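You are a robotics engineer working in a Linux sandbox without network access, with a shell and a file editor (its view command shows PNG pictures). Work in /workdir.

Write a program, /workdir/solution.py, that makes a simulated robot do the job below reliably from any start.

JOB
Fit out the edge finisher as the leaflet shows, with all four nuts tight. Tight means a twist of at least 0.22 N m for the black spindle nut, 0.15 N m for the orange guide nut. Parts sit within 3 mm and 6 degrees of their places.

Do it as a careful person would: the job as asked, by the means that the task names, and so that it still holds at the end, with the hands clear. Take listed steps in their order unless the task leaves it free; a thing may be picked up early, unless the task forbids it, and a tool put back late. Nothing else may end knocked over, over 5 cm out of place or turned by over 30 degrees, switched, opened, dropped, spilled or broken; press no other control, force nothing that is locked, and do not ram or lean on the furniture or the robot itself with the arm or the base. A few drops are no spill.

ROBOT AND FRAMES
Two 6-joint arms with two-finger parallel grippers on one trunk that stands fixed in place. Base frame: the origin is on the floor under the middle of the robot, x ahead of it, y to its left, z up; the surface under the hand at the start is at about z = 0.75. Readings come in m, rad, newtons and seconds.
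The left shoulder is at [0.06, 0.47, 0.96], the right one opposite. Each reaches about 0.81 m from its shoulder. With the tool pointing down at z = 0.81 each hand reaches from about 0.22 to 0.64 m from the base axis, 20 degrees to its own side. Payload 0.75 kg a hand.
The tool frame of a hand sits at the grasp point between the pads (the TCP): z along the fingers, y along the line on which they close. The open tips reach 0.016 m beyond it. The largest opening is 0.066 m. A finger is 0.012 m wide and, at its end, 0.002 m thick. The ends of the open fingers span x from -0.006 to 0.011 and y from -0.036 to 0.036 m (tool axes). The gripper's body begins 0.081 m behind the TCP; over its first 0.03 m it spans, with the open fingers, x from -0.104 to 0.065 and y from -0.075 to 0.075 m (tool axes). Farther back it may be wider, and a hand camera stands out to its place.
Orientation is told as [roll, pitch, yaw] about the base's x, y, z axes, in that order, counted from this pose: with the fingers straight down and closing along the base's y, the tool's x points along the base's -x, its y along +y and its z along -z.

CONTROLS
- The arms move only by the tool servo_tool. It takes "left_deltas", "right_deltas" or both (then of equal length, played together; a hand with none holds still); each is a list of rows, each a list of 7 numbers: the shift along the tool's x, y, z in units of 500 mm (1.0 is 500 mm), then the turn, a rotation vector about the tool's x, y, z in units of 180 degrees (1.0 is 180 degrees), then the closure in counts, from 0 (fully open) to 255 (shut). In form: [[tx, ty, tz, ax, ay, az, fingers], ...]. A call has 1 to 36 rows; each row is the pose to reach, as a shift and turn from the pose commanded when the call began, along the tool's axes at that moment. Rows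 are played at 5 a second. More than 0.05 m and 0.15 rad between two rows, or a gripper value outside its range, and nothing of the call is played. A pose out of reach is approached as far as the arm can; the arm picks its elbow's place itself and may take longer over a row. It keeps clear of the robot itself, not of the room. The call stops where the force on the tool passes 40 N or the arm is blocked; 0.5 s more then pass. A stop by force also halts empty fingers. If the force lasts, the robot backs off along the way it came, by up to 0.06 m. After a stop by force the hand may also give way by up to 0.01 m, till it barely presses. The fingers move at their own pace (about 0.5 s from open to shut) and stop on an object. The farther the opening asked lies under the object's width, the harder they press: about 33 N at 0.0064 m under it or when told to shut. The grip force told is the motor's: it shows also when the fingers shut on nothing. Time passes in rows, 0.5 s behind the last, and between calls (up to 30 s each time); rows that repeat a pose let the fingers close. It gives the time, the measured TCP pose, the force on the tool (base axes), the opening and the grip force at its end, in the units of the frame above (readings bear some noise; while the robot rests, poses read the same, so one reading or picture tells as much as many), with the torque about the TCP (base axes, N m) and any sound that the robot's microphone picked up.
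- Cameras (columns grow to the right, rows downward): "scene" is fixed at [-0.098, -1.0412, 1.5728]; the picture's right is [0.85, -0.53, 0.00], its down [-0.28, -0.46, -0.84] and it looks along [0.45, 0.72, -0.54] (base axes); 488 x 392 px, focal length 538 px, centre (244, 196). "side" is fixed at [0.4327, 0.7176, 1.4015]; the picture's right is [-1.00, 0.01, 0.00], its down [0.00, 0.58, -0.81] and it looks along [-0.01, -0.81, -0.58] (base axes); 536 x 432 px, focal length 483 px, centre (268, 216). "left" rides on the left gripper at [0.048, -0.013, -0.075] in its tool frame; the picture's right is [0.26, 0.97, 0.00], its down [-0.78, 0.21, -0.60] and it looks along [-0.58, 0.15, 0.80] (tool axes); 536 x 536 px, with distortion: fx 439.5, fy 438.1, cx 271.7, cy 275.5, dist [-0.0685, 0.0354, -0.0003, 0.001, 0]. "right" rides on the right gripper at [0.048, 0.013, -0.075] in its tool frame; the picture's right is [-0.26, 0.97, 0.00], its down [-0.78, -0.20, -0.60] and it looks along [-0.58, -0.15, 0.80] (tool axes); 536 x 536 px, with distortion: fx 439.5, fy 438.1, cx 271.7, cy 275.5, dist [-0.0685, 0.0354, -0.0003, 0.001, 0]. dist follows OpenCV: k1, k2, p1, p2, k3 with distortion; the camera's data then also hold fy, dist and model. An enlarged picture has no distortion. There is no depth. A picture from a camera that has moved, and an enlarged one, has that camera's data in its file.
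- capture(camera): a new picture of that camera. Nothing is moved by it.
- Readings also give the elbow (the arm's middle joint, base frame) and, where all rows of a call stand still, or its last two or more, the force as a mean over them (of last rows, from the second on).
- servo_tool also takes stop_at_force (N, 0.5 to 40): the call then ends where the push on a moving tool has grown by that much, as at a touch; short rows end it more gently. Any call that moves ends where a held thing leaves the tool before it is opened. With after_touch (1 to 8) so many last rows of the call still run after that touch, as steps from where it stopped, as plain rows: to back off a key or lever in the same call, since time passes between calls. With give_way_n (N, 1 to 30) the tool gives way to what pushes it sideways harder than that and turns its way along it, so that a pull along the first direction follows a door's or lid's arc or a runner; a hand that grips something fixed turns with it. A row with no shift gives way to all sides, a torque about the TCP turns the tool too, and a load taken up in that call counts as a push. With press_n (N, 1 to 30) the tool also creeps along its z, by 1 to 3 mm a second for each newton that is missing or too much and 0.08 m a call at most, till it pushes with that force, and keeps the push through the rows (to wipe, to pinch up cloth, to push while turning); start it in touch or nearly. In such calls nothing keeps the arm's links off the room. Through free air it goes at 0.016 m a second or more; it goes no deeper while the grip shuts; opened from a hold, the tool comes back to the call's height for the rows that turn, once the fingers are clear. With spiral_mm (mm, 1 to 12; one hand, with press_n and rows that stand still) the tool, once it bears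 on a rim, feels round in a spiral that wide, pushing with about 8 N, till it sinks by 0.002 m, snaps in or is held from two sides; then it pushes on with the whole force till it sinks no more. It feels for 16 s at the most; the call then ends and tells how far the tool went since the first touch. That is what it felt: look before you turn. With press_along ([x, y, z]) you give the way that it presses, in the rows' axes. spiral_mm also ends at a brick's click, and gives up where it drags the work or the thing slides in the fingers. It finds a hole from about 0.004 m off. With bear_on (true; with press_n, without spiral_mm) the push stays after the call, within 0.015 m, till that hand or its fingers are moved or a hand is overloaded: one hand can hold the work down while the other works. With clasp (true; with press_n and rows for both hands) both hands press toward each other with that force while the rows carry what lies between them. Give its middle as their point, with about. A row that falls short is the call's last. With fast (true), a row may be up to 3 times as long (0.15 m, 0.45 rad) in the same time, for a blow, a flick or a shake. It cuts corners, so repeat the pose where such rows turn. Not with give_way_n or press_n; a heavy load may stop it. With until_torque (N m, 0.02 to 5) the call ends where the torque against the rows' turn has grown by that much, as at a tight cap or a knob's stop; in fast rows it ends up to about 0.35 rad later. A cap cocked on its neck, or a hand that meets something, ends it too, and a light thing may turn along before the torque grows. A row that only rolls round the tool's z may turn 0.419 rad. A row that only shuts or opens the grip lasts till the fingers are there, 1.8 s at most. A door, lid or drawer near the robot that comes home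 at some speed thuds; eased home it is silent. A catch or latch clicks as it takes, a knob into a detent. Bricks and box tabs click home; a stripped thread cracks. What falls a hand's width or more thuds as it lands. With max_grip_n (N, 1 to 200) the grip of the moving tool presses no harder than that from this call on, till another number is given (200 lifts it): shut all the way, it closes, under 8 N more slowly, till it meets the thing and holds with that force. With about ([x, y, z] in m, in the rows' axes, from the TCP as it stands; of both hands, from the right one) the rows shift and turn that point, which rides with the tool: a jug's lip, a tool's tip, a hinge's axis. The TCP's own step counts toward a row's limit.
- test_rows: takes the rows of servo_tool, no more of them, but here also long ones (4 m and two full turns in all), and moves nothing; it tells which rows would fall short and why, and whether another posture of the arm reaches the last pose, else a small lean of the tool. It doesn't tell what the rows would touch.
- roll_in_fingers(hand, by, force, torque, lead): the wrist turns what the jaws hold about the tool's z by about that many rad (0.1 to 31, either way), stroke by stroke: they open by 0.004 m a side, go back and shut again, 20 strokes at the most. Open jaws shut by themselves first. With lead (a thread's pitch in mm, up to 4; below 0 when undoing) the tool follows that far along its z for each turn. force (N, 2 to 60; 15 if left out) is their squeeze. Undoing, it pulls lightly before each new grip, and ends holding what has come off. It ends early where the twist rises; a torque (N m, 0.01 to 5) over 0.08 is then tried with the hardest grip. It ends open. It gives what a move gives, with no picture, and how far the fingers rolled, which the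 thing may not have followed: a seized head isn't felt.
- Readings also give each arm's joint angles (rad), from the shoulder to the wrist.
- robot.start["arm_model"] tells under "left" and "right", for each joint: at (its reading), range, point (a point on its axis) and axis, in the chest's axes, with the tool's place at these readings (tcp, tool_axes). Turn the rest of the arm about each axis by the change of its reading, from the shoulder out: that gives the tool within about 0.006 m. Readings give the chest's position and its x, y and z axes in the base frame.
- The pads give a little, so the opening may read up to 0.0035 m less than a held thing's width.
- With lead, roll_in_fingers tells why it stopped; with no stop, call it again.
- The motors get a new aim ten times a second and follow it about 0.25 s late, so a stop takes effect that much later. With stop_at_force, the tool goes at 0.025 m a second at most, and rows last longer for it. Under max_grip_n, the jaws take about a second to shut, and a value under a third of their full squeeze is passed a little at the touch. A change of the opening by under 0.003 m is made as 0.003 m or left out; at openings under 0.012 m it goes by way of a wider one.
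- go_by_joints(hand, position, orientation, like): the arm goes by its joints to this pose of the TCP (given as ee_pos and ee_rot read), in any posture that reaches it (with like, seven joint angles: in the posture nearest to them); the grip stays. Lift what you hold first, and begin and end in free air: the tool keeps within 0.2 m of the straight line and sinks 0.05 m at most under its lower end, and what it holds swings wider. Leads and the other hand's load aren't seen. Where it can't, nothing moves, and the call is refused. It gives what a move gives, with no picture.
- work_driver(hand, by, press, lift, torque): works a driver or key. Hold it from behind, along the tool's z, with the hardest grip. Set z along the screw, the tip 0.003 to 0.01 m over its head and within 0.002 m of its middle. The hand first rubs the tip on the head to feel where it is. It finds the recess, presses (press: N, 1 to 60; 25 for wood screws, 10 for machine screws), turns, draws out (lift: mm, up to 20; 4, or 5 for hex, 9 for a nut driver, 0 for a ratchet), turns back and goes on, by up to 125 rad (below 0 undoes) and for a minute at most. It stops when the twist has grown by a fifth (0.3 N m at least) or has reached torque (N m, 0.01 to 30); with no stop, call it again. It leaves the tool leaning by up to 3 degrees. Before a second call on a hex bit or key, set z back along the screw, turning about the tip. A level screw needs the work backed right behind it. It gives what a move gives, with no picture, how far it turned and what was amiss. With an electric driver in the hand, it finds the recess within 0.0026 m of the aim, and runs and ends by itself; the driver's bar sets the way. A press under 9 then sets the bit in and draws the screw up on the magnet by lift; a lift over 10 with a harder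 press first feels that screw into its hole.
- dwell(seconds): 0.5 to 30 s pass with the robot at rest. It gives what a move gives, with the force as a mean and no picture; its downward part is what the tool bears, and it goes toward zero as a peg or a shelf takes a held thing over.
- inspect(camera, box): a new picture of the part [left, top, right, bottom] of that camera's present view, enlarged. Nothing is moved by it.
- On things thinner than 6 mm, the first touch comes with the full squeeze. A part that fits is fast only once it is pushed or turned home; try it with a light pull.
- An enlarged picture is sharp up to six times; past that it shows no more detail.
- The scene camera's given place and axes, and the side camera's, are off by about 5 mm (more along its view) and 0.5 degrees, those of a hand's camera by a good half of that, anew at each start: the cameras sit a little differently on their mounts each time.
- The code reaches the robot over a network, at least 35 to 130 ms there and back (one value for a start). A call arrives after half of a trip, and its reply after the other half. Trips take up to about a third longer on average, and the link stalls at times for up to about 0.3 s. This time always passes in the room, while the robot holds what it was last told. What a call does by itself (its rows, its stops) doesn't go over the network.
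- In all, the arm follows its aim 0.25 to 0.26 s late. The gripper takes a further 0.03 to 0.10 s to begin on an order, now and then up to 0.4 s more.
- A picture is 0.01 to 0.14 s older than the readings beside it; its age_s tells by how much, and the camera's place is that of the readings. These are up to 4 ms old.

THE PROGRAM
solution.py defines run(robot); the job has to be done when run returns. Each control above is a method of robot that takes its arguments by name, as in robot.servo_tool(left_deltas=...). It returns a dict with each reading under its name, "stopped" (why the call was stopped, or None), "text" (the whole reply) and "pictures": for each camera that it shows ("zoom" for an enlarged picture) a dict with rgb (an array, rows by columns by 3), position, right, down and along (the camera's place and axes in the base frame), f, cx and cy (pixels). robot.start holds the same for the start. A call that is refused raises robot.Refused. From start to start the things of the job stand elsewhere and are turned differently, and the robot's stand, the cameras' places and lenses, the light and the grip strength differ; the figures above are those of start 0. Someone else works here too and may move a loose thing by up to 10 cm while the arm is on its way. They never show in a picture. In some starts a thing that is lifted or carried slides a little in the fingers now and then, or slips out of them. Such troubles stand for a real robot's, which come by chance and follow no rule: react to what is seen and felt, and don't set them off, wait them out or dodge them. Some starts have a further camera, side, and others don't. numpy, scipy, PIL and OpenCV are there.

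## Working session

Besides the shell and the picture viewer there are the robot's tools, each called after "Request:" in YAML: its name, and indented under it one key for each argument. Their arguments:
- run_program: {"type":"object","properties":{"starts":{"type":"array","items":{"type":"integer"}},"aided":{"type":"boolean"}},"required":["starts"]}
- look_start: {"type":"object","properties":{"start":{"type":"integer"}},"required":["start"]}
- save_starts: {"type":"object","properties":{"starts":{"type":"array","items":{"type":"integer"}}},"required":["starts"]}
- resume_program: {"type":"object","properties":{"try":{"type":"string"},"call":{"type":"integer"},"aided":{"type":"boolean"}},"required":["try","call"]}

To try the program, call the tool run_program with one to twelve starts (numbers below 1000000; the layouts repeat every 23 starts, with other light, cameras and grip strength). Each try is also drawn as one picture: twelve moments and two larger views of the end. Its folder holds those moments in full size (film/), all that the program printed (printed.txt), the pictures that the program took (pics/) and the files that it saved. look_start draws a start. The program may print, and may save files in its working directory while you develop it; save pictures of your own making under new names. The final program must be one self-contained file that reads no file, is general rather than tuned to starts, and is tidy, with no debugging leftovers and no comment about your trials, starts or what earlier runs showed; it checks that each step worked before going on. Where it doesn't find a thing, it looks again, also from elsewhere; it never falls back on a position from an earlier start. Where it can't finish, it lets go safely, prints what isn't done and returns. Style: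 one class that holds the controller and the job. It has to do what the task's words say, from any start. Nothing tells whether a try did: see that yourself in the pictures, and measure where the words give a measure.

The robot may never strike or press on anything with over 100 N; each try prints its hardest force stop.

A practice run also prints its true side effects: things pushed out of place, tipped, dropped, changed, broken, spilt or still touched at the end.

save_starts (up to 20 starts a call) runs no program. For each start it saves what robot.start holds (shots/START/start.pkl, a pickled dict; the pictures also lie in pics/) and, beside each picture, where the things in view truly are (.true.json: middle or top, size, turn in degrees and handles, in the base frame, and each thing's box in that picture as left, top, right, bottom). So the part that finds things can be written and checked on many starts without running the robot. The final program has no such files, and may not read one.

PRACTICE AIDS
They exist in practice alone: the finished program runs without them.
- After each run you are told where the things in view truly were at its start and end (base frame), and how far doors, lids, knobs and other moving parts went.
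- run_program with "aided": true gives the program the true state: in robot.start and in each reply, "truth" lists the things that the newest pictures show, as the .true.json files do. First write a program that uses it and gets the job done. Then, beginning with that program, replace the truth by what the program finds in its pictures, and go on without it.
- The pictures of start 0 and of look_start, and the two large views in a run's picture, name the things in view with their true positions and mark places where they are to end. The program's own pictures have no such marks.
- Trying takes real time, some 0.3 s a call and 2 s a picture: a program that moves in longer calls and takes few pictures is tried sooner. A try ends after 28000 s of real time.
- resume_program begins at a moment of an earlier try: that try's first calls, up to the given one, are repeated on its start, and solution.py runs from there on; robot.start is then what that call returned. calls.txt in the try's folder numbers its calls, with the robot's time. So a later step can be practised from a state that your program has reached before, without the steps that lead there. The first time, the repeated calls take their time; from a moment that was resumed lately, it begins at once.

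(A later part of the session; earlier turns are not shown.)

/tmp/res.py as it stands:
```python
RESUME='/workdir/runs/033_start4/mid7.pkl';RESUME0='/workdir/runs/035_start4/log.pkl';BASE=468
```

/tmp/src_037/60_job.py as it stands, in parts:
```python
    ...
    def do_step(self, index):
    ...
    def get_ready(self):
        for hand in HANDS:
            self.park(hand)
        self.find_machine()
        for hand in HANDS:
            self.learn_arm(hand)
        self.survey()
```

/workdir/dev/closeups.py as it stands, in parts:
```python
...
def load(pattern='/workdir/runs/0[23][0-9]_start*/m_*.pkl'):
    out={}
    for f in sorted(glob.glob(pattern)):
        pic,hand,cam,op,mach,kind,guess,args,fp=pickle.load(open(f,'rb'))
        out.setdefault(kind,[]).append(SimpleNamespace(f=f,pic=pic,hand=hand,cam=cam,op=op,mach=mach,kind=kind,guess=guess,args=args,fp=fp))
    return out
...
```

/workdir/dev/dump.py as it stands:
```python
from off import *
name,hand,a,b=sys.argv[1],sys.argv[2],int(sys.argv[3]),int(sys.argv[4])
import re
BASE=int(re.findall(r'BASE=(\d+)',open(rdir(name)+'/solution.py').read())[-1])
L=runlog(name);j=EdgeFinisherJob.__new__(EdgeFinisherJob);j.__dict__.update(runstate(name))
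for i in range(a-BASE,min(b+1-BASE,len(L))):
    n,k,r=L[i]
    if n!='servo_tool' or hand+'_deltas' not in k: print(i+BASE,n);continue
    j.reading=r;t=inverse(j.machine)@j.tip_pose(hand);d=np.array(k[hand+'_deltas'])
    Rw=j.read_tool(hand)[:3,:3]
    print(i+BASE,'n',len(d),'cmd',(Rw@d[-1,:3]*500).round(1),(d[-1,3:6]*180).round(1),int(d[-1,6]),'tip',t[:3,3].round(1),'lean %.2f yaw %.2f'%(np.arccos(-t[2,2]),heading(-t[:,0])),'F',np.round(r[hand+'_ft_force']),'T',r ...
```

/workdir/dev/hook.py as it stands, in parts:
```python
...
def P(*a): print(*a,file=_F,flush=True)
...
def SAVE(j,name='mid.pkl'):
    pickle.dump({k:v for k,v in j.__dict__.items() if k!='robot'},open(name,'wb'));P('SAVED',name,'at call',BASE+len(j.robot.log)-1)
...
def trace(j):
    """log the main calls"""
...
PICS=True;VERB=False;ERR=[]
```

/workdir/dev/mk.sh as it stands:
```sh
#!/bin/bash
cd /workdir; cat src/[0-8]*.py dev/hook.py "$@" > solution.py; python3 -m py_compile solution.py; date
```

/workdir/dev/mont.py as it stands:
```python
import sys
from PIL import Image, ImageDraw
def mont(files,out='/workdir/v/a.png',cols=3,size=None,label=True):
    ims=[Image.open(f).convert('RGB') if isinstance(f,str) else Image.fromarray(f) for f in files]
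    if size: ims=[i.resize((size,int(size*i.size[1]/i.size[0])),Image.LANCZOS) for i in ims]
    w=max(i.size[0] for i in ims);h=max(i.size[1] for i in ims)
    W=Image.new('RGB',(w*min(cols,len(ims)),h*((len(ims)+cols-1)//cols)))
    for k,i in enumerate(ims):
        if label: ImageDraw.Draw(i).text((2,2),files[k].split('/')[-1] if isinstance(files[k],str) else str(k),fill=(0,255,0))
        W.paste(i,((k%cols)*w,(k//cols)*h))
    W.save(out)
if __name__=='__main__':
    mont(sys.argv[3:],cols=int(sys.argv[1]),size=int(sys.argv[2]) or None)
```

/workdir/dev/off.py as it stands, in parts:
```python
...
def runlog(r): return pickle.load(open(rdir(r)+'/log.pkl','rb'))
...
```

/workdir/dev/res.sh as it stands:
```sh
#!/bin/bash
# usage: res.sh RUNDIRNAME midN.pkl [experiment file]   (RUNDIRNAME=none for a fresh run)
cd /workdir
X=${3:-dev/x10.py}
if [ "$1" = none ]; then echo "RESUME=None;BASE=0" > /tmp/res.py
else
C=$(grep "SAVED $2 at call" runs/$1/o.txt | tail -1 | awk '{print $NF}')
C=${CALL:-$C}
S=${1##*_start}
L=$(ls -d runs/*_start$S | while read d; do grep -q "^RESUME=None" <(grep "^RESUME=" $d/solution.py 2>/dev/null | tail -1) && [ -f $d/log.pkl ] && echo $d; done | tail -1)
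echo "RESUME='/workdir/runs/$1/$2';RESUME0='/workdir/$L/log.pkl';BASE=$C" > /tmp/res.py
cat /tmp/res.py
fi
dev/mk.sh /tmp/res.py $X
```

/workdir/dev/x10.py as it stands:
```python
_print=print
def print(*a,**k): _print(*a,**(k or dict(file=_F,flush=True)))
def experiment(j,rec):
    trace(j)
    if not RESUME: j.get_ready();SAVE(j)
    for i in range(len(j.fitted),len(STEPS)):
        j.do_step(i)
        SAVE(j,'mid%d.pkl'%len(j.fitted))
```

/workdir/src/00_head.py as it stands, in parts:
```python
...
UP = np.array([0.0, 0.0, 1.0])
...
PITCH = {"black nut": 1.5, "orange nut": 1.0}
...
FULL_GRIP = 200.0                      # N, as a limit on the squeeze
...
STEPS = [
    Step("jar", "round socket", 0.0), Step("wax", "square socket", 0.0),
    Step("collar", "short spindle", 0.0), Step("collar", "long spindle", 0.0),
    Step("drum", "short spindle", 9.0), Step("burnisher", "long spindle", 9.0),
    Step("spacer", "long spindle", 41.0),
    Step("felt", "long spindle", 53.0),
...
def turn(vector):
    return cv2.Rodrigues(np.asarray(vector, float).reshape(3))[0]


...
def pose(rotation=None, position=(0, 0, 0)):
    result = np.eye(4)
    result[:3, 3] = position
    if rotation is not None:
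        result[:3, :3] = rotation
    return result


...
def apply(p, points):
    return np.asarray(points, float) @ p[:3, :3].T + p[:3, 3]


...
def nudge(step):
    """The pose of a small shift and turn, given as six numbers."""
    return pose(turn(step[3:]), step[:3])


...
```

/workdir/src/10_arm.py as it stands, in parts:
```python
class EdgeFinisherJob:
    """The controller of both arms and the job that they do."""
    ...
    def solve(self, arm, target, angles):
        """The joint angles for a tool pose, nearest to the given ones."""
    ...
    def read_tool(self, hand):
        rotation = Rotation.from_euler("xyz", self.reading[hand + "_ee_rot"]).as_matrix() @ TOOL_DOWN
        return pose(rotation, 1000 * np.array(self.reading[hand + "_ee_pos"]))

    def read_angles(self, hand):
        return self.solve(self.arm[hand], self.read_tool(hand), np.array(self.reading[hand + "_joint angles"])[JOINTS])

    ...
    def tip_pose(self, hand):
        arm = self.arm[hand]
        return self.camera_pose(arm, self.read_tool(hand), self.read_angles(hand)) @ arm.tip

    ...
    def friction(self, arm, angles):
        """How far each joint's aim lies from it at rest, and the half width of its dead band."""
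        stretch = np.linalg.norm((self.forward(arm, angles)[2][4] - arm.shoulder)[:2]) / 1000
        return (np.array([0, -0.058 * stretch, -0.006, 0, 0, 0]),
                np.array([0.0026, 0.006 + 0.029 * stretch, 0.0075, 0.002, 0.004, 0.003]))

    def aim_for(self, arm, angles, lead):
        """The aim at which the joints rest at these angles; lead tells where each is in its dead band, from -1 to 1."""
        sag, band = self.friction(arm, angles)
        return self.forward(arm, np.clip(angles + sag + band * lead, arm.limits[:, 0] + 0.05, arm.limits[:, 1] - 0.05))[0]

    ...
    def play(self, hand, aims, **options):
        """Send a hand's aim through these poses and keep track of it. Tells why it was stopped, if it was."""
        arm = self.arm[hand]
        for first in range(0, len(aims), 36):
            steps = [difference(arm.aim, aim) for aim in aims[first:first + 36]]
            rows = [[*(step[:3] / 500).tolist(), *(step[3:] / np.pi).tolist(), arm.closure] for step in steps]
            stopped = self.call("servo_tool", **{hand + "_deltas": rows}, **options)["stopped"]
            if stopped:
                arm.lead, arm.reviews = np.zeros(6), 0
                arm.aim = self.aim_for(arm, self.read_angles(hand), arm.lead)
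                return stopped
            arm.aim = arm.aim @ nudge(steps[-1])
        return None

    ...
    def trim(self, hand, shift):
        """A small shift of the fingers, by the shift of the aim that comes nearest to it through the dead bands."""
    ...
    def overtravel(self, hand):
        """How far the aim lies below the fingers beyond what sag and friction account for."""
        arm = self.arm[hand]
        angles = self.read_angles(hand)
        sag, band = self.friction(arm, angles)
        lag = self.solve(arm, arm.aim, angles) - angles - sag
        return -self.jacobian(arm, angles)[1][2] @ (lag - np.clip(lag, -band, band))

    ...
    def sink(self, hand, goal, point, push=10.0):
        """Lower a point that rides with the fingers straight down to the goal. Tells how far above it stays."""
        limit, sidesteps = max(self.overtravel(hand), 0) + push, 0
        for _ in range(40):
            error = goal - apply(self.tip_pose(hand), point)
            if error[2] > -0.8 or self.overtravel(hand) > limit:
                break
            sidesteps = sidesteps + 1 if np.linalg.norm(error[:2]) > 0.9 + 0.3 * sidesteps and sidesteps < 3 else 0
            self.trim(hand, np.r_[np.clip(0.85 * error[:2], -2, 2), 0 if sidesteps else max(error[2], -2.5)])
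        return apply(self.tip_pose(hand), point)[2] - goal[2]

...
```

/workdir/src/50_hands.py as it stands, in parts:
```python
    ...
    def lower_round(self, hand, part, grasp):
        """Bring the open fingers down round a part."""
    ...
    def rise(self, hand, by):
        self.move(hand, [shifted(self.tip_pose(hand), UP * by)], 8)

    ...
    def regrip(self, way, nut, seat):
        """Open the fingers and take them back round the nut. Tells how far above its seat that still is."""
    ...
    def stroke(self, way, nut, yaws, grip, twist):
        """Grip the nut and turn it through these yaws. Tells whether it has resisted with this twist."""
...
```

```bash
cd /workdir/dev && python dump.py 037_start4 left 777 787 | cut -c1-150; python dump.py 037_start4 right 949 957 | cut -c1-150;  python dump.py 037_start4 left 3944 3954 | cut -c1-150; python dump.py 037_start4 left 632 664 | cut -c1-150
```

```text
777 inspect
778 n 2 cmd [0. 0. 0.] [0. 0. 0.] 255 tip [13.8 52.  67.5] lean 0.00 yaw 1.59 F [-8.  9. -5.] T [-0.16, -0.11, 0.0] w 32.5 q [ 0.81  0.84  0.84 -0.01 
779 n 36 cmd [4.8 9.7 0.5] [   0.2    0.5 -159.1] 255 tip [ 9.7 45.3 65.1] lean 0.01 yaw -1.91 F [  9. -12.   0.] T [-0.06, 0.14, 0.03] w 32.5 q [ 0.8
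780 n 14 cmd [-2.8  4.9 -0.6] [-0.  -0.3 74.3] 255 tip [ 9.8 45.9 65.1] lean 0.01 yaw -2.02 F [-2.  2.  0.] T [0.04, 0.05, -0.14] w 32.5 q [ 0.83  0.8
781 n 2 cmd [0. 0. 0.] [0. 0. 0.] 77 tip [ 9.9 45.9 65.2] lean 0.01 yaw -2.02 F [-4.  4. -2.] T [-0.1, -0.08, -0.02] w 46.5 q [ 0.83  0.88  0.77 -0.01
782 n 36 cmd [  1.8 -11.   10.6] [ -0.6   0.5 158.7] 77 tip [11.2 50.6 59.8] lean 0.01 yaw 1.50 F [ 6. -6. -2.] T [-0.09, -0.02, 0.0] w 46.5 q [ 0.81 
783 n 3 cmd [-0.4 -0.2 -0. ] [-0.   0.  -5.7] 77 tip [10.6 51.1 60.4] lean 0.01 yaw 1.60 F [ 8. -8. -1.] T [0.1, 0.03, -0.02] w 46.5 q [ 0.81  0.85  0
784 n 2 cmd [4.1 0.5 1.5] [0. 0. 0.] 77 tip [13.8 50.  67.8] lean 0.01 yaw 1.60 F [-4.  3. -2.] T [-0.12, -0.16, 0.04] w 46.5 q [ 0.81  0.84  0.83 -0.
785 n 2 cmd [-4.1 -1.2 -0.9] [0. 0. 0.] 77 tip [13.6 50.  66.9] lean 0.00 yaw 1.60 F [ 9. -8.  0.] T [0.16, 0.13, 0.0] w 46.5 q [ 0.81  0.84  0.83 -0.
786 n 2 cmd [-1.  -0.2  0.1] [0. 0. 0.] 77 tip [11.2 50.2 63.8] lean 0.00 yaw 1.60 F [ 10. -10.  -0.] T [0.15, 0.11, -0.02] w 46.5 q [ 0.81  0.84  0.8
787 n 2 cmd [ 3.7  1.  -0.1] [0. 0. 0.] 77 tip [12.4 49.9 65.6] lean 0.00 yaw 1.60 F [-3.  3. -4.] T [-0.09, -0.13, -0.02] w 46.5 q [ 0.81  0.84  0.83
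949 inspect
950 n 2 cmd [0. 0. 0.] [0. 0. 0.] 255 tip [ 12.2 -50.2  92.3] lean 0.20 yaw 2.12 F [-12. -10.  -0.] T [0.11, -0.18, -0.04] w 32.5 q [ 0.74  0.94  0.56
951 n 28 cmd [-0.2  0.1 -5.2] [ 29.8  -1.6 146.4] 255 tip [ 12.  -50.3  92.3] lean 0.20 yaw 1.94 F [-9. -8. -4.] T [0.07, -0.1, -0.1] w 32.5 q [ 0.75 
952 n 2 cmd [0. 0. 0.] [0. 0. 0.] 77 tip [ 11.5 -49.9  91.9] lean 0.20 yaw 1.95 F [4. 4. 1.] T [-0.11, 0.0, 0.03] w 46.5 q [ 0.75  0.88  0.69  0.22  1
953 n 4 cmd [ -0.2  -0.2 -12.8] [-3.2  0.3 -9.8] 77 tip [ 12.4 -49.2  86.6] lean 0.20 yaw 2.12 F [-11. -10.  -2.] T [0.08, -0.17, -0.07] w 46.5 q [ 0.
954 n 2 cmd [-2.7  2.3  3.5] [0. 0. 0.] 77 tip [ 11.  -49.   86.6] lean 0.20 yaw 2.12 F [-10. -10.  -2.] T [0.08, -0.15, -0.05] w 46.5 q [ 0.75  0.96 
955 n 2 cmd [ 2.5 -2.2  0.1] [0. 0. 0.] 77 tip [ 11.3 -48.5  87.6] lean 0.20 yaw 2.12 F [-12. -10.  -3.] T [0.1, -0.14, -0.07] w 46.5 q [ 0.75  0.96  
956 inspect
957 n 2 cmd [0. 0. 0.] [0. 0. 0.] 255 tip [ 11.3 -48.9  84.1] lean 0.20 yaw 2.12 F [10. 10.  8.] T [-0.17, 0.11, 0.03] w 33.4 q [ 0.75  0.96  0.55  0.
3944 n 2 cmd [0. 0. 0.] [0. 0. 0.] 255 tip [-58.2  95.5  18.2] lean 0.00 yaw 1.55 F [ 5. -4.  0.] T [0.15, 0.08, -0.09] w 23.8 q [ 0.85  0.59  1.48 -0
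3945 n 36 cmd [ 2.2  8.5 -0.5] [   0.2    0.4 -159. ] 255 tip [-61.3  93.8  16.5] lean 0.00 yaw -1.94 F [ 3. -6.  0.] T [-0.03, -0.01, 0.15] w 24.2 q 
3946 n 14 cmd [ 3.1  4.8 -0.3] [-0.  -0.3 74.2] 255 tip [-72.6  96.6  15.9] lean 0.03 yaw -3.11 F [-2.  1.  2.] T [-0.04, -0.08, 0.07] w 18.5 q [ 0.88
3947 n 2 cmd [0. 0. 0.] [0. 0. 0.] 112 tip [-73.1  96.6  16.1] lean 0.04 yaw -3.11 F [-2.  1.  0.] T [0.07, 0.08, 0.04] w 37.3 q [ 0.88  0.59  1.48 -0
3948 n 36 cmd [-18.8 -11.4   9. ] [  2.4   2.9 155.8] 112 tip [-59.6  95.7  13.8] lean 0.00 yaw 0.44 F [ 5. -7. -1.] T [0.19, 0.1, -0.04] w 37.3 q [ 0
3949 n 13 cmd [-2.9 -5.9  0. ] [ -0.    0.1 -62.7] 112 tip [-59.7  95.6  14.1] lean 0.00 yaw 1.54 F [-0. -1. -3.] T [-0.14, -0.11, -0.03] w 37.3 q [ 0
3950 n 2 cmd [-0.7  0.2  2.4] [0. 0. 0.] 112 tip [-59.8  95.8  15.8] lean 0.00 yaw 1.54 F [ 6. -6. -4.] T [-0.16, -0.17, 0.0] w 37.3 q [ 0.85  0.59  1
3951 n 2 cmd [ 4.3 -1.2 -1.6] [0. 0. 0.] 112 tip [-58.6  94.4  18.2] lean 0.00 yaw 1.54 F [-2.  2. -2.] T [-0.15, -0.12, -0.02] w 37.3 q [ 0.85  0.59 
3952 n 2 cmd [-4.3  0.6 -0.3] [0. 0. 0.] 112 tip [-59.5  95.2  17.3] lean 0.00 yaw 1.54 F [ 6. -7. -1.] T [0.15, 0.14, 0.01] w 37.3 q [ 0.85  0.59  1.
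3953 inspect
3954 n 2 cmd [0. 0. 0.] [0. 0. 0.] 255 tip [-58.3  94.9  17.5] lean 0.00 yaw 1.55 F [ 8. -6. -1.] T [0.09, 0.03, -0.02] w 24.1 q [ 0.85  0.59  1.48 -0
632 n 2 cmd [-3.9 -0.5  0.2] [0. 0. 0.] 255 tip [11.7 49.3 82.7] lean 0.10 yaw -0.87 F [ 10. -10.  -1.] T [0.1, 0.16, -0.04] w 32.2 q [ 0.81  0.77  0.
633 n 2 cmd [ 2.5  1.7 -5.5] [0. 0. 0.] 255 tip [12.3 48.5 80.9] lean 0.10 yaw -0.87 F [  8. -10.  -0.] T [0.12, 0.13, 0.04] w 32.2 q [ 0.81  0.77  0.
634 n 2 cmd [-0.   0.6 -1.8] [0. 0. 0.] 255 tip [12.3 48.5 79.9] lean 0.10 yaw -0.87 F [ 8. -9.  0.] T [0.09, 0.09, 0.05] w 32.2 q [ 0.81  0.77  0.93 
635 n 2 cmd [-0.5  0.2 -2. ] [0. 0. 0.] 255 tip [12.6 48.8 77.9] lean 0.11 yaw -0.87 F [ 9. -9. -1.] T [0.09, 0.22, 0.0] w 32.2 q [ 0.81  0.77  0.93 -
636 n 2 cmd [-0.3  0.4 -1.8] [0. 0. 0.] 255 tip [12.3 49.7 74.6] lean 0.10 yaw -0.87 F [  9. -11.   0.] T [0.09, 0.12, 0.07] w 32.2 q [ 0.81  0.77  0.
637 n 2 cmd [-1.8 -1.7 -3.6] [0. 0. 0.] 255 tip [12.3 49.6 74.6] lean 0.11 yaw -0.87 F [ 7. -8.  0.] T [0.22, 0.13, -0.02] w 32.2 q [ 0.81  0.77  0.95
638 n 2 cmd [-0.3 -0.2 -3.4] [0. 0. 0.] 255 tip [12.4 49.6 74.6] lean 0.11 yaw -0.87 F [ 8. -7.  4.] T [0.23, 0.25, -0.01] w 32.2 q [ 0.81  0.76  0.96
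639 n 2 cmd [-0.3 -0.2 -3.2] [0. 0. 0.] 255 tip [12.5 49.6 74.5] lean 0.11 yaw -0.87 F [ 7. -6.  7.] T [0.27, 0.26, -0.03] w 32.2 q [ 0.81  0.76  0.96
640 n 2 cmd [-0.4 -0.2 -2.9] [0. 0. 0.] 255 tip [12.5 49.6 74.4] lean 0.12 yaw -0.87 F [ 4. -3.  6.] T [0.26, 0.28, -0.02] w 32.1 q [ 0.81  0.76  0.97
641 n 2 cmd [-0.5 -0.2 -2.7] [0. 0. 0.] 255 tip [12.7 49.5 74.4] lean 0.12 yaw -0.87 F [ 4. -3. 10.] T [0.26, 0.29, -0.07] w 32.1 q [ 0.81  0.76  0.97
642 n 2 cmd [-0.7 -0.4 -2.3] [0. 0. 0.] 255 tip [12.8 49.5 74.4] lean 0.12 yaw -0.87 F [ 3. -2. 10.] T [0.3, 0.36, -0.05] w 32.1 q [ 0.81  0.75  0.98 
643 n 2 cmd [-0.6 -0.2 -2.1] [0. 0. 0.] 255 tip [12.8 49.4 74.3] lean 0.13 yaw -0.87 F [ 3. -1. 12.] T [0.34, 0.36, -0.01] w 32.1 q [ 0.81  0.75  0.98
644 n 2 cmd [-0.6 -0.1 -1.9] [0. 0. 0.] 255 tip [12.8 49.4 74.3] lean 0.13 yaw -0.87 F [ 2.  0. 13.] T [0.27, 0.39, -0.03] w 32.1 q [ 0.81  0.75  0.99
645 n 2 cmd [-0.8 -0.4 -1.7] [0. 0. 0.] 255 tip [12.9 49.3 74.2] lean 0.13 yaw -0.87 F [ 2.  2. 14.] T [0.31, 0.4, -0.07] w 32.1 q [ 0.81  0.74  0.99 
646 n 2 cmd [-0.6 -0.1 -1.4] [0. 0. 0.] 255 tip [12.8 49.4 74.3] lean 0.13 yaw -0.87 F [ 3.  1. 14.] T [0.28, 0.39, -0.06] w 32.1 q [ 0.81  0.74  1.  
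647 n 2 cmd [-0.6 -0.2 -1.7] [0. 0. 0.] 255 tip [12.9 49.4 74.2] lean 0.14 yaw -0.87 F [ 3.  1. 15.] T [0.31, 0.4, -0.06] w 32.1 q [ 0.81  0.74  1.   
648 n 2 cmd [-0.6 -0.1 -1.5] [0. 0. 0.] 255 tip [12.9 49.3 74.2] lean 0.14 yaw -0.86 F [ 3.  1. 15.] T [0.22, 0.42, -0.05] w 32.1 q [ 0.81  0.73  1.01
649 n 2 cmd [-0.7 -0.  -1.1] [0. 0. 0.] 255 tip [12.9 49.3 74.2] lean 0.15 yaw -0.86 F [ 3.  2. 17.] T [0.25, 0.44, -0.11] w 32.1 q [ 0.82  0.73  1.02
650 n 2 cmd [ 0.5 -1.3  2.2] [0. 0. 0.] 255 tip [12.8 49.3 74.2] lean 0.15 yaw -0.87 F [-5. 11.  8.] T [-0.09, -0.03, -0.1] w 32.1 q [ 0.82  0.73  1.0
651 n 2 cmd [-1.7  1.1 -1.7] [0. 0. 0.] 255 tip [12.9 49.3 74.2] lean 0.15 yaw -0.87 F [-3.  8. 10.] T [0.03, 0.13, -0.09] w 32.1 q [ 0.82  0.73  1.02
652 n 2 cmd [-0.7 -0.1 -1.1] [0. 0. 0.] 255 tip [13.  49.3 74.1] lean 0.15 yaw -0.87 F [ 4.  0. 15.] T [0.24, 0.44, -0.16] w 32.1 q [ 0.82  0.73  1.02
653 n 2 cmd [ 0.3 -1.4  2.3] [0. 0. 0.] 255 tip [12.9 49.3 74.1] lean 0.15 yaw -0.87 F [-3.  8. 10.] T [-0.06, 0.0, -0.1] w 32.1 q [ 0.82  0.73  1.02 
654 n 2 cmd [-1.7  1.  -1.5] [0. 0. 0.] 255 tip [12.9 49.3 74.2] lean 0.15 yaw -0.87 F [ 8. -2. 14.] T [0.32, 0.38, -0.2] w 32.1 q [ 0.82  0.73  1.03 
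655 n 2 cmd [-0.7 -0.  -1.1] [0. 0. 0.] 255 tip [12.9 49.2 74.2] lean 0.16 yaw -0.87 F [ 7. -1. 15.] T [0.2, 0.39, -0.23] w 32.1 q [ 0.82  0.72  1.03 
656 n 2 cmd [ 0.2 -1.   2.8] [0. 0. 0.] 255 tip [12.7 49.4 74.2] lean 0.15 yaw -0.87 F [-0.  8.  6.] T [-0.15, -0.05, -0.17] w 32.1 q [ 0.82  0.72  1.
657 n 2 cmd [-1.3  0.8 -2.8] [0. 0. 0.] 255 tip [12.8 49.2 74.2] lean 0.16 yaw -0.87 F [ 9. -2. 15.] T [0.15, 0.38, -0.2] w 32.1 q [ 0.82  0.72  1.03 
658 n 2 cmd [-0.6 -0.  -1.1] [0. 0. 0.] 255 tip [12.9 49.3 74.1] lean 0.16 yaw -0.87 F [ 9. -2. 14.] T [0.19, 0.34, -0.2] w 32.1 q [ 0.82  0.72  1.04 
659 n 2 cmd [ 0.1 -1.   2.8] [0. 0. 0.] 255 tip [12.6 49.3 74.1] lean 0.16 yaw -0.87 F [2. 5. 5.] T [-0.19, -0.02, -0.22] w 32.1 q [ 0.82  0.72  1.04 
660 n 2 cmd [-1.2  0.8 -2. ] [0. 0. 0.] 255 tip [12.7 49.3 74. ] lean 0.16 yaw -0.87 F [11. -3. 13.] T [0.08, 0.28, -0.21] w 32.1 q [ 0.82  0.72  1.04
661 n 2 cmd [-0.7 -0.  -0.9] [0. 0. 0.] 255 tip [12.6 49.3 74. ] lean 0.16 yaw -0.87 F [11. -3. 14.] T [0.15, 0.35, -0.33] w 32.1 q [ 0.82  0.72  1.05
662 n 2 cmd [-0.5  0.  -1.1] [0. 0. 0.] 255 tip [12.7 49.3 74. ] lean 0.17 yaw -0.87 F [10. -4. 15.] T [0.17, 0.36, -0.27] w 32.1 q [ 0.82  0.71  1.05
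663 n 25 cmd [-2.3 -9.2 11.2] [ 15.2   0.8 131.3] 255 tip [12.8 51.6 73.7] lean 0.09 yaw 3.12 F [-7.  9. -0.] T [-0.08, -0.05, 0.08] w 32.0 q [ 0.79  
664 n 2 cmd [0. 0. 0.] [0. 0. 0.] 54 tip [10.9 49.7 72.9] lean 0.09 yaw 3.11 F [-9. 10. -1.] T [-0.12, -0.1, 0.03] w 52.0 q [ 0.8   0.94  0.63  0.05  
```

```bash
cd /workdir && diff <(cat /tmp/src_037/[0-8]*.py) runs/037_start4/solution.py | head -20; sed -n 33,42p runs/037_start4/o.txt | cut -c1-170; cat dev/off.py | head -60
```

```text
1566a1567,1685
> 
> import pickle, time, traceback
> class Rec:
>     def __init__(s,robot):
>         s._r=robot; s.start=robot.start; s.Refused=robot.Refused; s.log=[('start',{},robot.start)]; s.truth=robot.start.get('truth')
>     def __getattr__(s,n):
>         def f(**kw):
>             r=getattr(s._r,n)(**kw)
>             if r.get('pictures') and 'truth' in r: s.truth=r['truth']
>             s.log.append((n,kw,{k:v for k,v in r.items() if k not in ('pictures','truth')})); return r
>         return f
> _F=open('o.txt','w')
> np.set_printoptions(linewidth=200,suppress=True,precision=2)
> def P(*a): print(*a,file=_F,flush=True)
> BASE=0;RESUME=None;RESUME0='/workdir/runs/022_start4/log.pkl'
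> def run(robot):
>     rec=Rec(robot)
>     if RESUME:
>         job=EdgeFinisherJob.__new__(EdgeFinisherJob);job.__dict__.update(pickle.load(open(RESUME,'rb')));job.robot=rec
#608 PLAN black nut short spindle left lean 0.10 z 5.3 from [-119.  349.] yaw -0.70 w 49 c 0.2 to [12. 50. 70.] yaw -0.87 c 0.1 
#609    follow off move [1.1 1.1 6.2] q2 0.87
#614    locate d [ 0.4 -0.   0.4] [0.1 0.  0. ] share 0.83 at [-118.7  348.6  -51.6] tilt [-0.  -0.1] w 49.9 ([0.327, 0.358, 0.758], 0.0, 0)
#622    check_hold d [-0.7 -0.4  0.4] [-0.1  0.4  0. ] share 0.80 at [-119.2  348.2  -27. ] tilt [ 0.5 -0.1] w 32.2 ([0.326, 0.358, 0.783], 1.0, 0)
#627    check_hold d [0.1 0.  0.5] [-0.1  0.1 -0. ] share 0.75 at [12.2 49.2 84.5] tilt [0.2 0. ] w 32.2 ([0.457, 0.059, 0.894], -9.0, 0)
#628    sight [-0.41  0.17  0.35] [ 0.   -0.01  0.01]
#662    sink left 1.5 in 30 F [10.0, -4.0, 15.0] [12.6 50.1 68.9]
#663       start_thread Tz -0.07 T [-0.08, -0.05, 0.08] F [-7.0, 9.0, -0.0] yaw 3.13 w 32.0
#663    let go at [13.8 51.2 68.7] tilt [-0.2 -0. ] F [-7.0, 9.0, -0.0]
#665 STROKES left lean 0.0 [ 1.59 -3.21]
import sys,pickle,glob,types,numpy as np,cv2,time,json
sys.path.insert(0,'/workdir/dev')
from mont import mont
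np.set_printoptions(linewidth=200,suppress=True,precision=2)
_src=''.join(open(f).read() for f in sorted(glob.glob('/workdir/src/[0-8]*.py')))
open('/tmp/built.py','w').write(_src)
exec(compile(_src,'/tmp/built.py','exec'))
def job(start):
    return EdgeFinisherJob(SimpleNamespace(start=start,Refused=Exception))
def shot(s): return pickle.load(open(f'/workdir/shots/{s}/start.pkl','rb'))
def rdir(r): return glob.glob(f'/workdir/runs/{r:03d}_*')[0] if isinstance(r,int) else f'/workdir/runs/{r}'
def runlog(r): return pickle.load(open(rdir(r)+'/log.pkl','rb'))
def runstate(r): return pickle.load(open(rdir(r)+'/state.pkl','rb'))
def overlay(j,view,rel,edges,scale=1):
    pts,tan,pol=edges(inverse(rel)[:3,3]);seen,px,n=j.project_edges(view,rel,pts,tan);ok=j.in_sight(view,seen,px)
    im=cv2.resize(view.rgb.astype('u1'),None,fx=scale,fy=scale,interpolation=cv2.INTER_CUBIC)
    for p in px[ok]: cv2.circle(im,tuple(((p+.5)*scale).astype(int).tolist()),1,(0,255,0),-1)
    return im
def at(j,L,i):
    while 'left_ee_pos' not in L[i][2]: i-=1
    j.reading=L[i][2]
NAMES={'steel collar':'collar','sanding drum':'drum','grooved burnisher':'burnisher','brass spacer':'spacer','felt buff':'felt','strap guide':'guide','beeswax stick':'wax','little gum jar':'jar','black spindle nut':'black nut','orange guide nut':'orange nut'}
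def survey(name):
    d=f'/workdir/runs/{name}/';L=pickle.load(open(d+'log.pkl','rb'));j=job(L[0][2]);st=pickle.load(open(d+'state.pkl','rb'))
    for h,a in st.pop('arm').items(): j.arm[h].__dict__.update(a.__dict__)
    j.__dict__.update(st)
    vs=[]
    for o in pickle.load(open(d+'views.pkl','rb')):
        v=j.make_view(o.hand,o.picture);v.hand,v.tool,v.angles,v.camera,v.blocked,v.tag=o.hand,o.tool,o.angles,o.camera,o.blocked,o.tag;vs.append(v)
    T=[(NAMES[t['name']],np.array(t['centre'])*1000,np.radians(t['yaw'])) for t in L[0][2]['truth'] if t['name'] in NAMES]
    return j,vs,T
```

```bash
cd /workdir/dev && cat > t1.py <<'E'
from off import *
L=runlog('037_start4');j=EdgeFinisherJob.__new__(EdgeFinisherJob);j.__dict__.update(pickle.load(open('../runs/037_start4/mid10.pkl','rb')))
h='left';arm=j.arm[h]
# dead reckoning from 608
for i in range(609,663):
    n,k,r=L[i-468]
    if n!='servo_tool' or h+'_deltas' not in k: continue
    d=np.array(k[h+'_deltas'])[-1];arm.aim=arm.aim@nudge(np.r_[d[:3]*500,d[3:6]*np.pi]);j.reading=r
    q=j.read_angles(h);sag,band=j.friction(arm,q);lag=j.solve(arm,arm.aim,q)-q-sag
    print(i,(arm.aim-j.read_tool(h))[:3,3].round(1),'over %.1f'%j.overtravel(h),(lag/band).round(1),np.round(r[h+'_ft_force']))
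E
python t1.py | sed -n 8,45p
```

```text
620 [ 6.1 -0.5  4.4] over 0.0 [-3.2  0.5 -0.6  3.7  1.1 -5.6] [-3.  1.  1.]
621 [ 8.8 -2.4 11.6] over -1.0 [-1.  -1.3 -0.5 -2.6  0.6  0.9] [-0.  1. -7.]
623 [ 6.4 -2.1 12. ] over -1.3 [-0.  -1.3 -0.4 -2.2  1.2  3.2] [-1. -1. -5.]
624 [ 2.3 -1.1 11.4] over -1.3 [-0.6  1.2 -2.5 -0.1  4.2  0.8] [-8. 10. -2.]
625 [ 3.2 -0.1  9.4] over 0.6 [-1.4  1.1 -1.5 -0.4  2.4  0.6] [-9.  8. -2.]
626 [ 4.  -0.3  9.4] over 0.7 [-1.7  1.1 -1.3 -0.1  1.1 -0.4] [-4.  4.  0.]
629 [ 2.9 -0.9 32.6] over -1.4 [-0.8 -1.1  0.8 -0.6 -0.1  0.5] [ 10. -11.  -0.]
630 [ 3.7 -3.5 33.9] over -2.8 [-0.2 -0.7 -2.2  0.2  2.5  0.8] [ 3. -2. -3.]
631 [ 4.7 -1.5 28.5] over -1.8 [-1.8 -0.3 -1.8  0.6  2.  -1.2] [-2.  2. -4.]
632 [ 2.3 -2.6 30.6] over 0.0 [ 0.1 -0.9  0.4 -0.4 -0.6  1.3] [ 10. -10.  -1.]
633 [ 4.5 -0.4 26.9] over 0.0 [-2.  -0.5  0.2 -0.  -0.4 -0.6] [  8. -10.  -0.]
634 [ 4.5  0.1 26.1] over -0.0 [-2.4 -0.5  0.4  0.5 -0.4 -1. ] [ 8. -9.  0.]
635 [ 3.8 -0.1 26. ] over 0.0 [-1.9 -0.6  0.8  0.4 -0.5 -0.6] [ 9. -9. -1.]
636 [ 3.9 -0.7 27.4] over 0.0 [-1.6 -0.6  0.1 -0.1  0.5 -0.6] [  9. -11.   0.]
637 [ 2.2 -2.5 23.9] over 0.0 [ 0.2 -0.4  0.4 -0.6 -0.6  1.1] [ 7. -8.  0.]
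638 [ 2.  -2.8 20.5] over -0.0 [ 0.2 -0.1  0.5  0.3 -1.1  1.2] [ 8. -7.  4.]
639 [ 1.7 -3.  17.4] over -0.1 [ 0.5  0.1  0.7  0.1 -1.9  1.5] [ 7. -6.  7.]
640 [ 1.4 -3.3 14.6] over 0.0 [ 0.5  0.3  1.1  1.1 -3.   1.4] [ 4. -3.  6.]
641 [ 0.9 -3.6 11.9] over 0.0 [ 1.   0.5  1.1  0.8 -3.2  2.5] [ 4. -3. 10.]
642 [ 0.2 -4.   9.6] over 0.4 [ 1.3  0.6  1.3  1.6 -3.6  2.5] [ 3. -2. 10.]
643 [-0.4 -4.3  7.5] over 0.2 [ 1.7  0.8  1.2  1.6 -3.4  2.2] [ 3. -1. 12.]
644 [-0.9 -4.5  5.6] over 1.5 [ 2.2  0.9  1.8  0.9 -4.5  2.8] [ 2.  0. 13.]
645 [-1.8 -4.9  4. ] over 1.3 [ 2.8  1.   1.6  0.9 -4.1  2.7] [ 2.  2. 14.]
646 [-2.3 -5.   2.4] over 2.8 [ 2.9  1.1  1.8  2.  -4.4  2.2] [ 3.  1. 14.]
647 [-2.9 -5.2  0.8] over 4.5 [ 3.2  1.2  1.8  2.4 -4.4  2.3] [ 3.  1. 15.]
648 [-3.4 -5.4 -0.7] over 6.1 [ 3.4  1.5  0.9  2.9 -2.4  1.6] [ 3.  1. 15.]
649 [-4.  -5.4 -1.8] over 7.0 [ 3.7  1.5  1.2  2.8 -2.6  1.9] [ 3.  2. 17.]
650 [-3.4 -6.7  0.4] over 9.2 [ 4.1  1.7 -0.9  2.6  0.1  2.9] [-5. 11.  8.]
651 [-5.1 -5.7 -1.3] over 6.5 [ 4.2  1.4  1.6  3.6 -2.7  2.8] [-3.  8. 10.]
652 [-5.9 -5.8 -2.4] over 7.6 [ 4.6  1.4  1.9  3.4 -3.   3.2] [ 4.  0. 15.]
653 [-5.4 -7.2 -0. ] over 7.9 [ 4.8  1.6 -0.1  4.3 -0.1  3.8] [-3.  8. 10.]
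654 [-7.1 -6.2 -1.7] over 6.8 [ 5.3  1.4  1.6  4.1 -1.5  4.2] [ 8. -2. 14.]
655 [-7.7 -6.2 -2.8] over 7.9 [ 5.5  1.5  1.4  4.4 -0.8  4.6] [ 7. -1. 15.]
656 [-7.3 -7.3  0.1] over 7.2 [5.8 1.6 0.  4.4 1.2 4.8] [-0.  8.  6.]
657 [-8.7 -6.4 -2.7] over 7.9 [ 6.1  1.4  2.   4.2 -1.2  5.2] [ 9. -2. 15.]
658 [-9.4 -6.5 -3.7] over 8.7 [6.3 1.6 1.5 5.2 0.1 5. ] [ 9. -2. 14.]
659 [-8.8 -7.5 -0.9] over 9.2 [ 6.4  1.7 -0.4  5.6  3.   5.6] [2. 5. 5.]
660 [-10.2  -6.7  -2.8] over 7.8 [6.7 1.5 1.7 5.5 0.3 5.9] [11. -3. 13.]
```

```bash
cd /workdir && python - <<'E'
p='src/10_arm.py';s=open(p).read()
s=s.replace('''                arm.lead, arm.reviews = np.zeros(6), 0
                arm.aim = self.aim_for(arm, self.read_angles(hand), arm.lead)
''','''                sag, band = self.friction(arm, self.read_angles(hand))
                arm.aim, arm.lead, arm.reviews = self.read_tool(hand), np.clip(-sag / band, -1, 1), 1
''')
old=s[s.index("        limit, sidesteps = max(self.overtravel"):s.index("        return apply(self.tip_pose(hand), point)[2] - goal[2]")]
new='''        limit, sidesteps, left = max(self.overtravel(hand), 0) + push, 0, []
        for _ in range(40):
            error = goal - apply(self.tip_pose(hand), point)
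            left += [] if sidesteps else [-error[2]]
            if error[2] > -0.8 or self.overtravel(hand) > limit or (len(left) > 5 and left[-6] - left[-1] < 0.6):
                break
            sidesteps = sidesteps + 1 if np.linalg.norm(error[:2]) > 0.9 + 0.3 * sidesteps and sidesteps < 3 else 0
            self.trim(hand, np.r_[np.clip(0.85 * error[:2], -2, 2), 0 if sidesteps else max(error[2], -2.5)])
'''
s=s.replace(old,new)
open(p,'w').write(s)
E
cat > dev/x11.py <<'E'
_print=print
def print(*a,**k): _print(*a,**(k or dict(file=_F,flush=True)))
def experiment(j,rec):
    global ATTEMPTS,PICS
    ATTEMPTS=1;PICS=False
    trace(j)
    C=EdgeFinisherJob;ps=C.plan_strokes
    def plan_strokes(s,*a): s.lastway=ps(s,*a);return s.lastway
    C.plan_strokes=plan_strokes
    S=list(STEPS)
    STEPS[:]=[S[i] for i in (12,13,14,2,4,8,10,3,5,6,7,9,11,0,1)]
    j.get_ready();SAVE(j)
    for i in range(7):
        j.do_step(i)
        SAVE(j,'mid%d.pkl'%len(j.fitted))
        st=STEPS[i]
        if st.kind in PITCH and i!=2:
            way,nut=j.lastway,j.fitted[-1];first,last=way.yaws[[0,-1]]
            j.lower_round(way.hand, SimpleNamespace(kind=nut.kind, place=pose(turn(UP * first), nut.place[:3, 3])), way.grasp)
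            for tw in ((0.22,0.3,0.4,0.5,0.7) if i==1 else (0.32,0.4,0.5,0.6,0.8)):
                j.regrip(way,nut,st.seat)
                r=j.stroke(way,nut,np.arange(first,max(last,first-1.0),-0.05),FULL_GRIP,tw);P('EXTRA',tw,r,j.reading[way.hand+'_grasp_force'])
            j.regrip(way,nut,st.seat);j.rise(way.hand,30)
E
dev/res.sh none x dev/x11.py
```

```text
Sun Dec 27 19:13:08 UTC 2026
```

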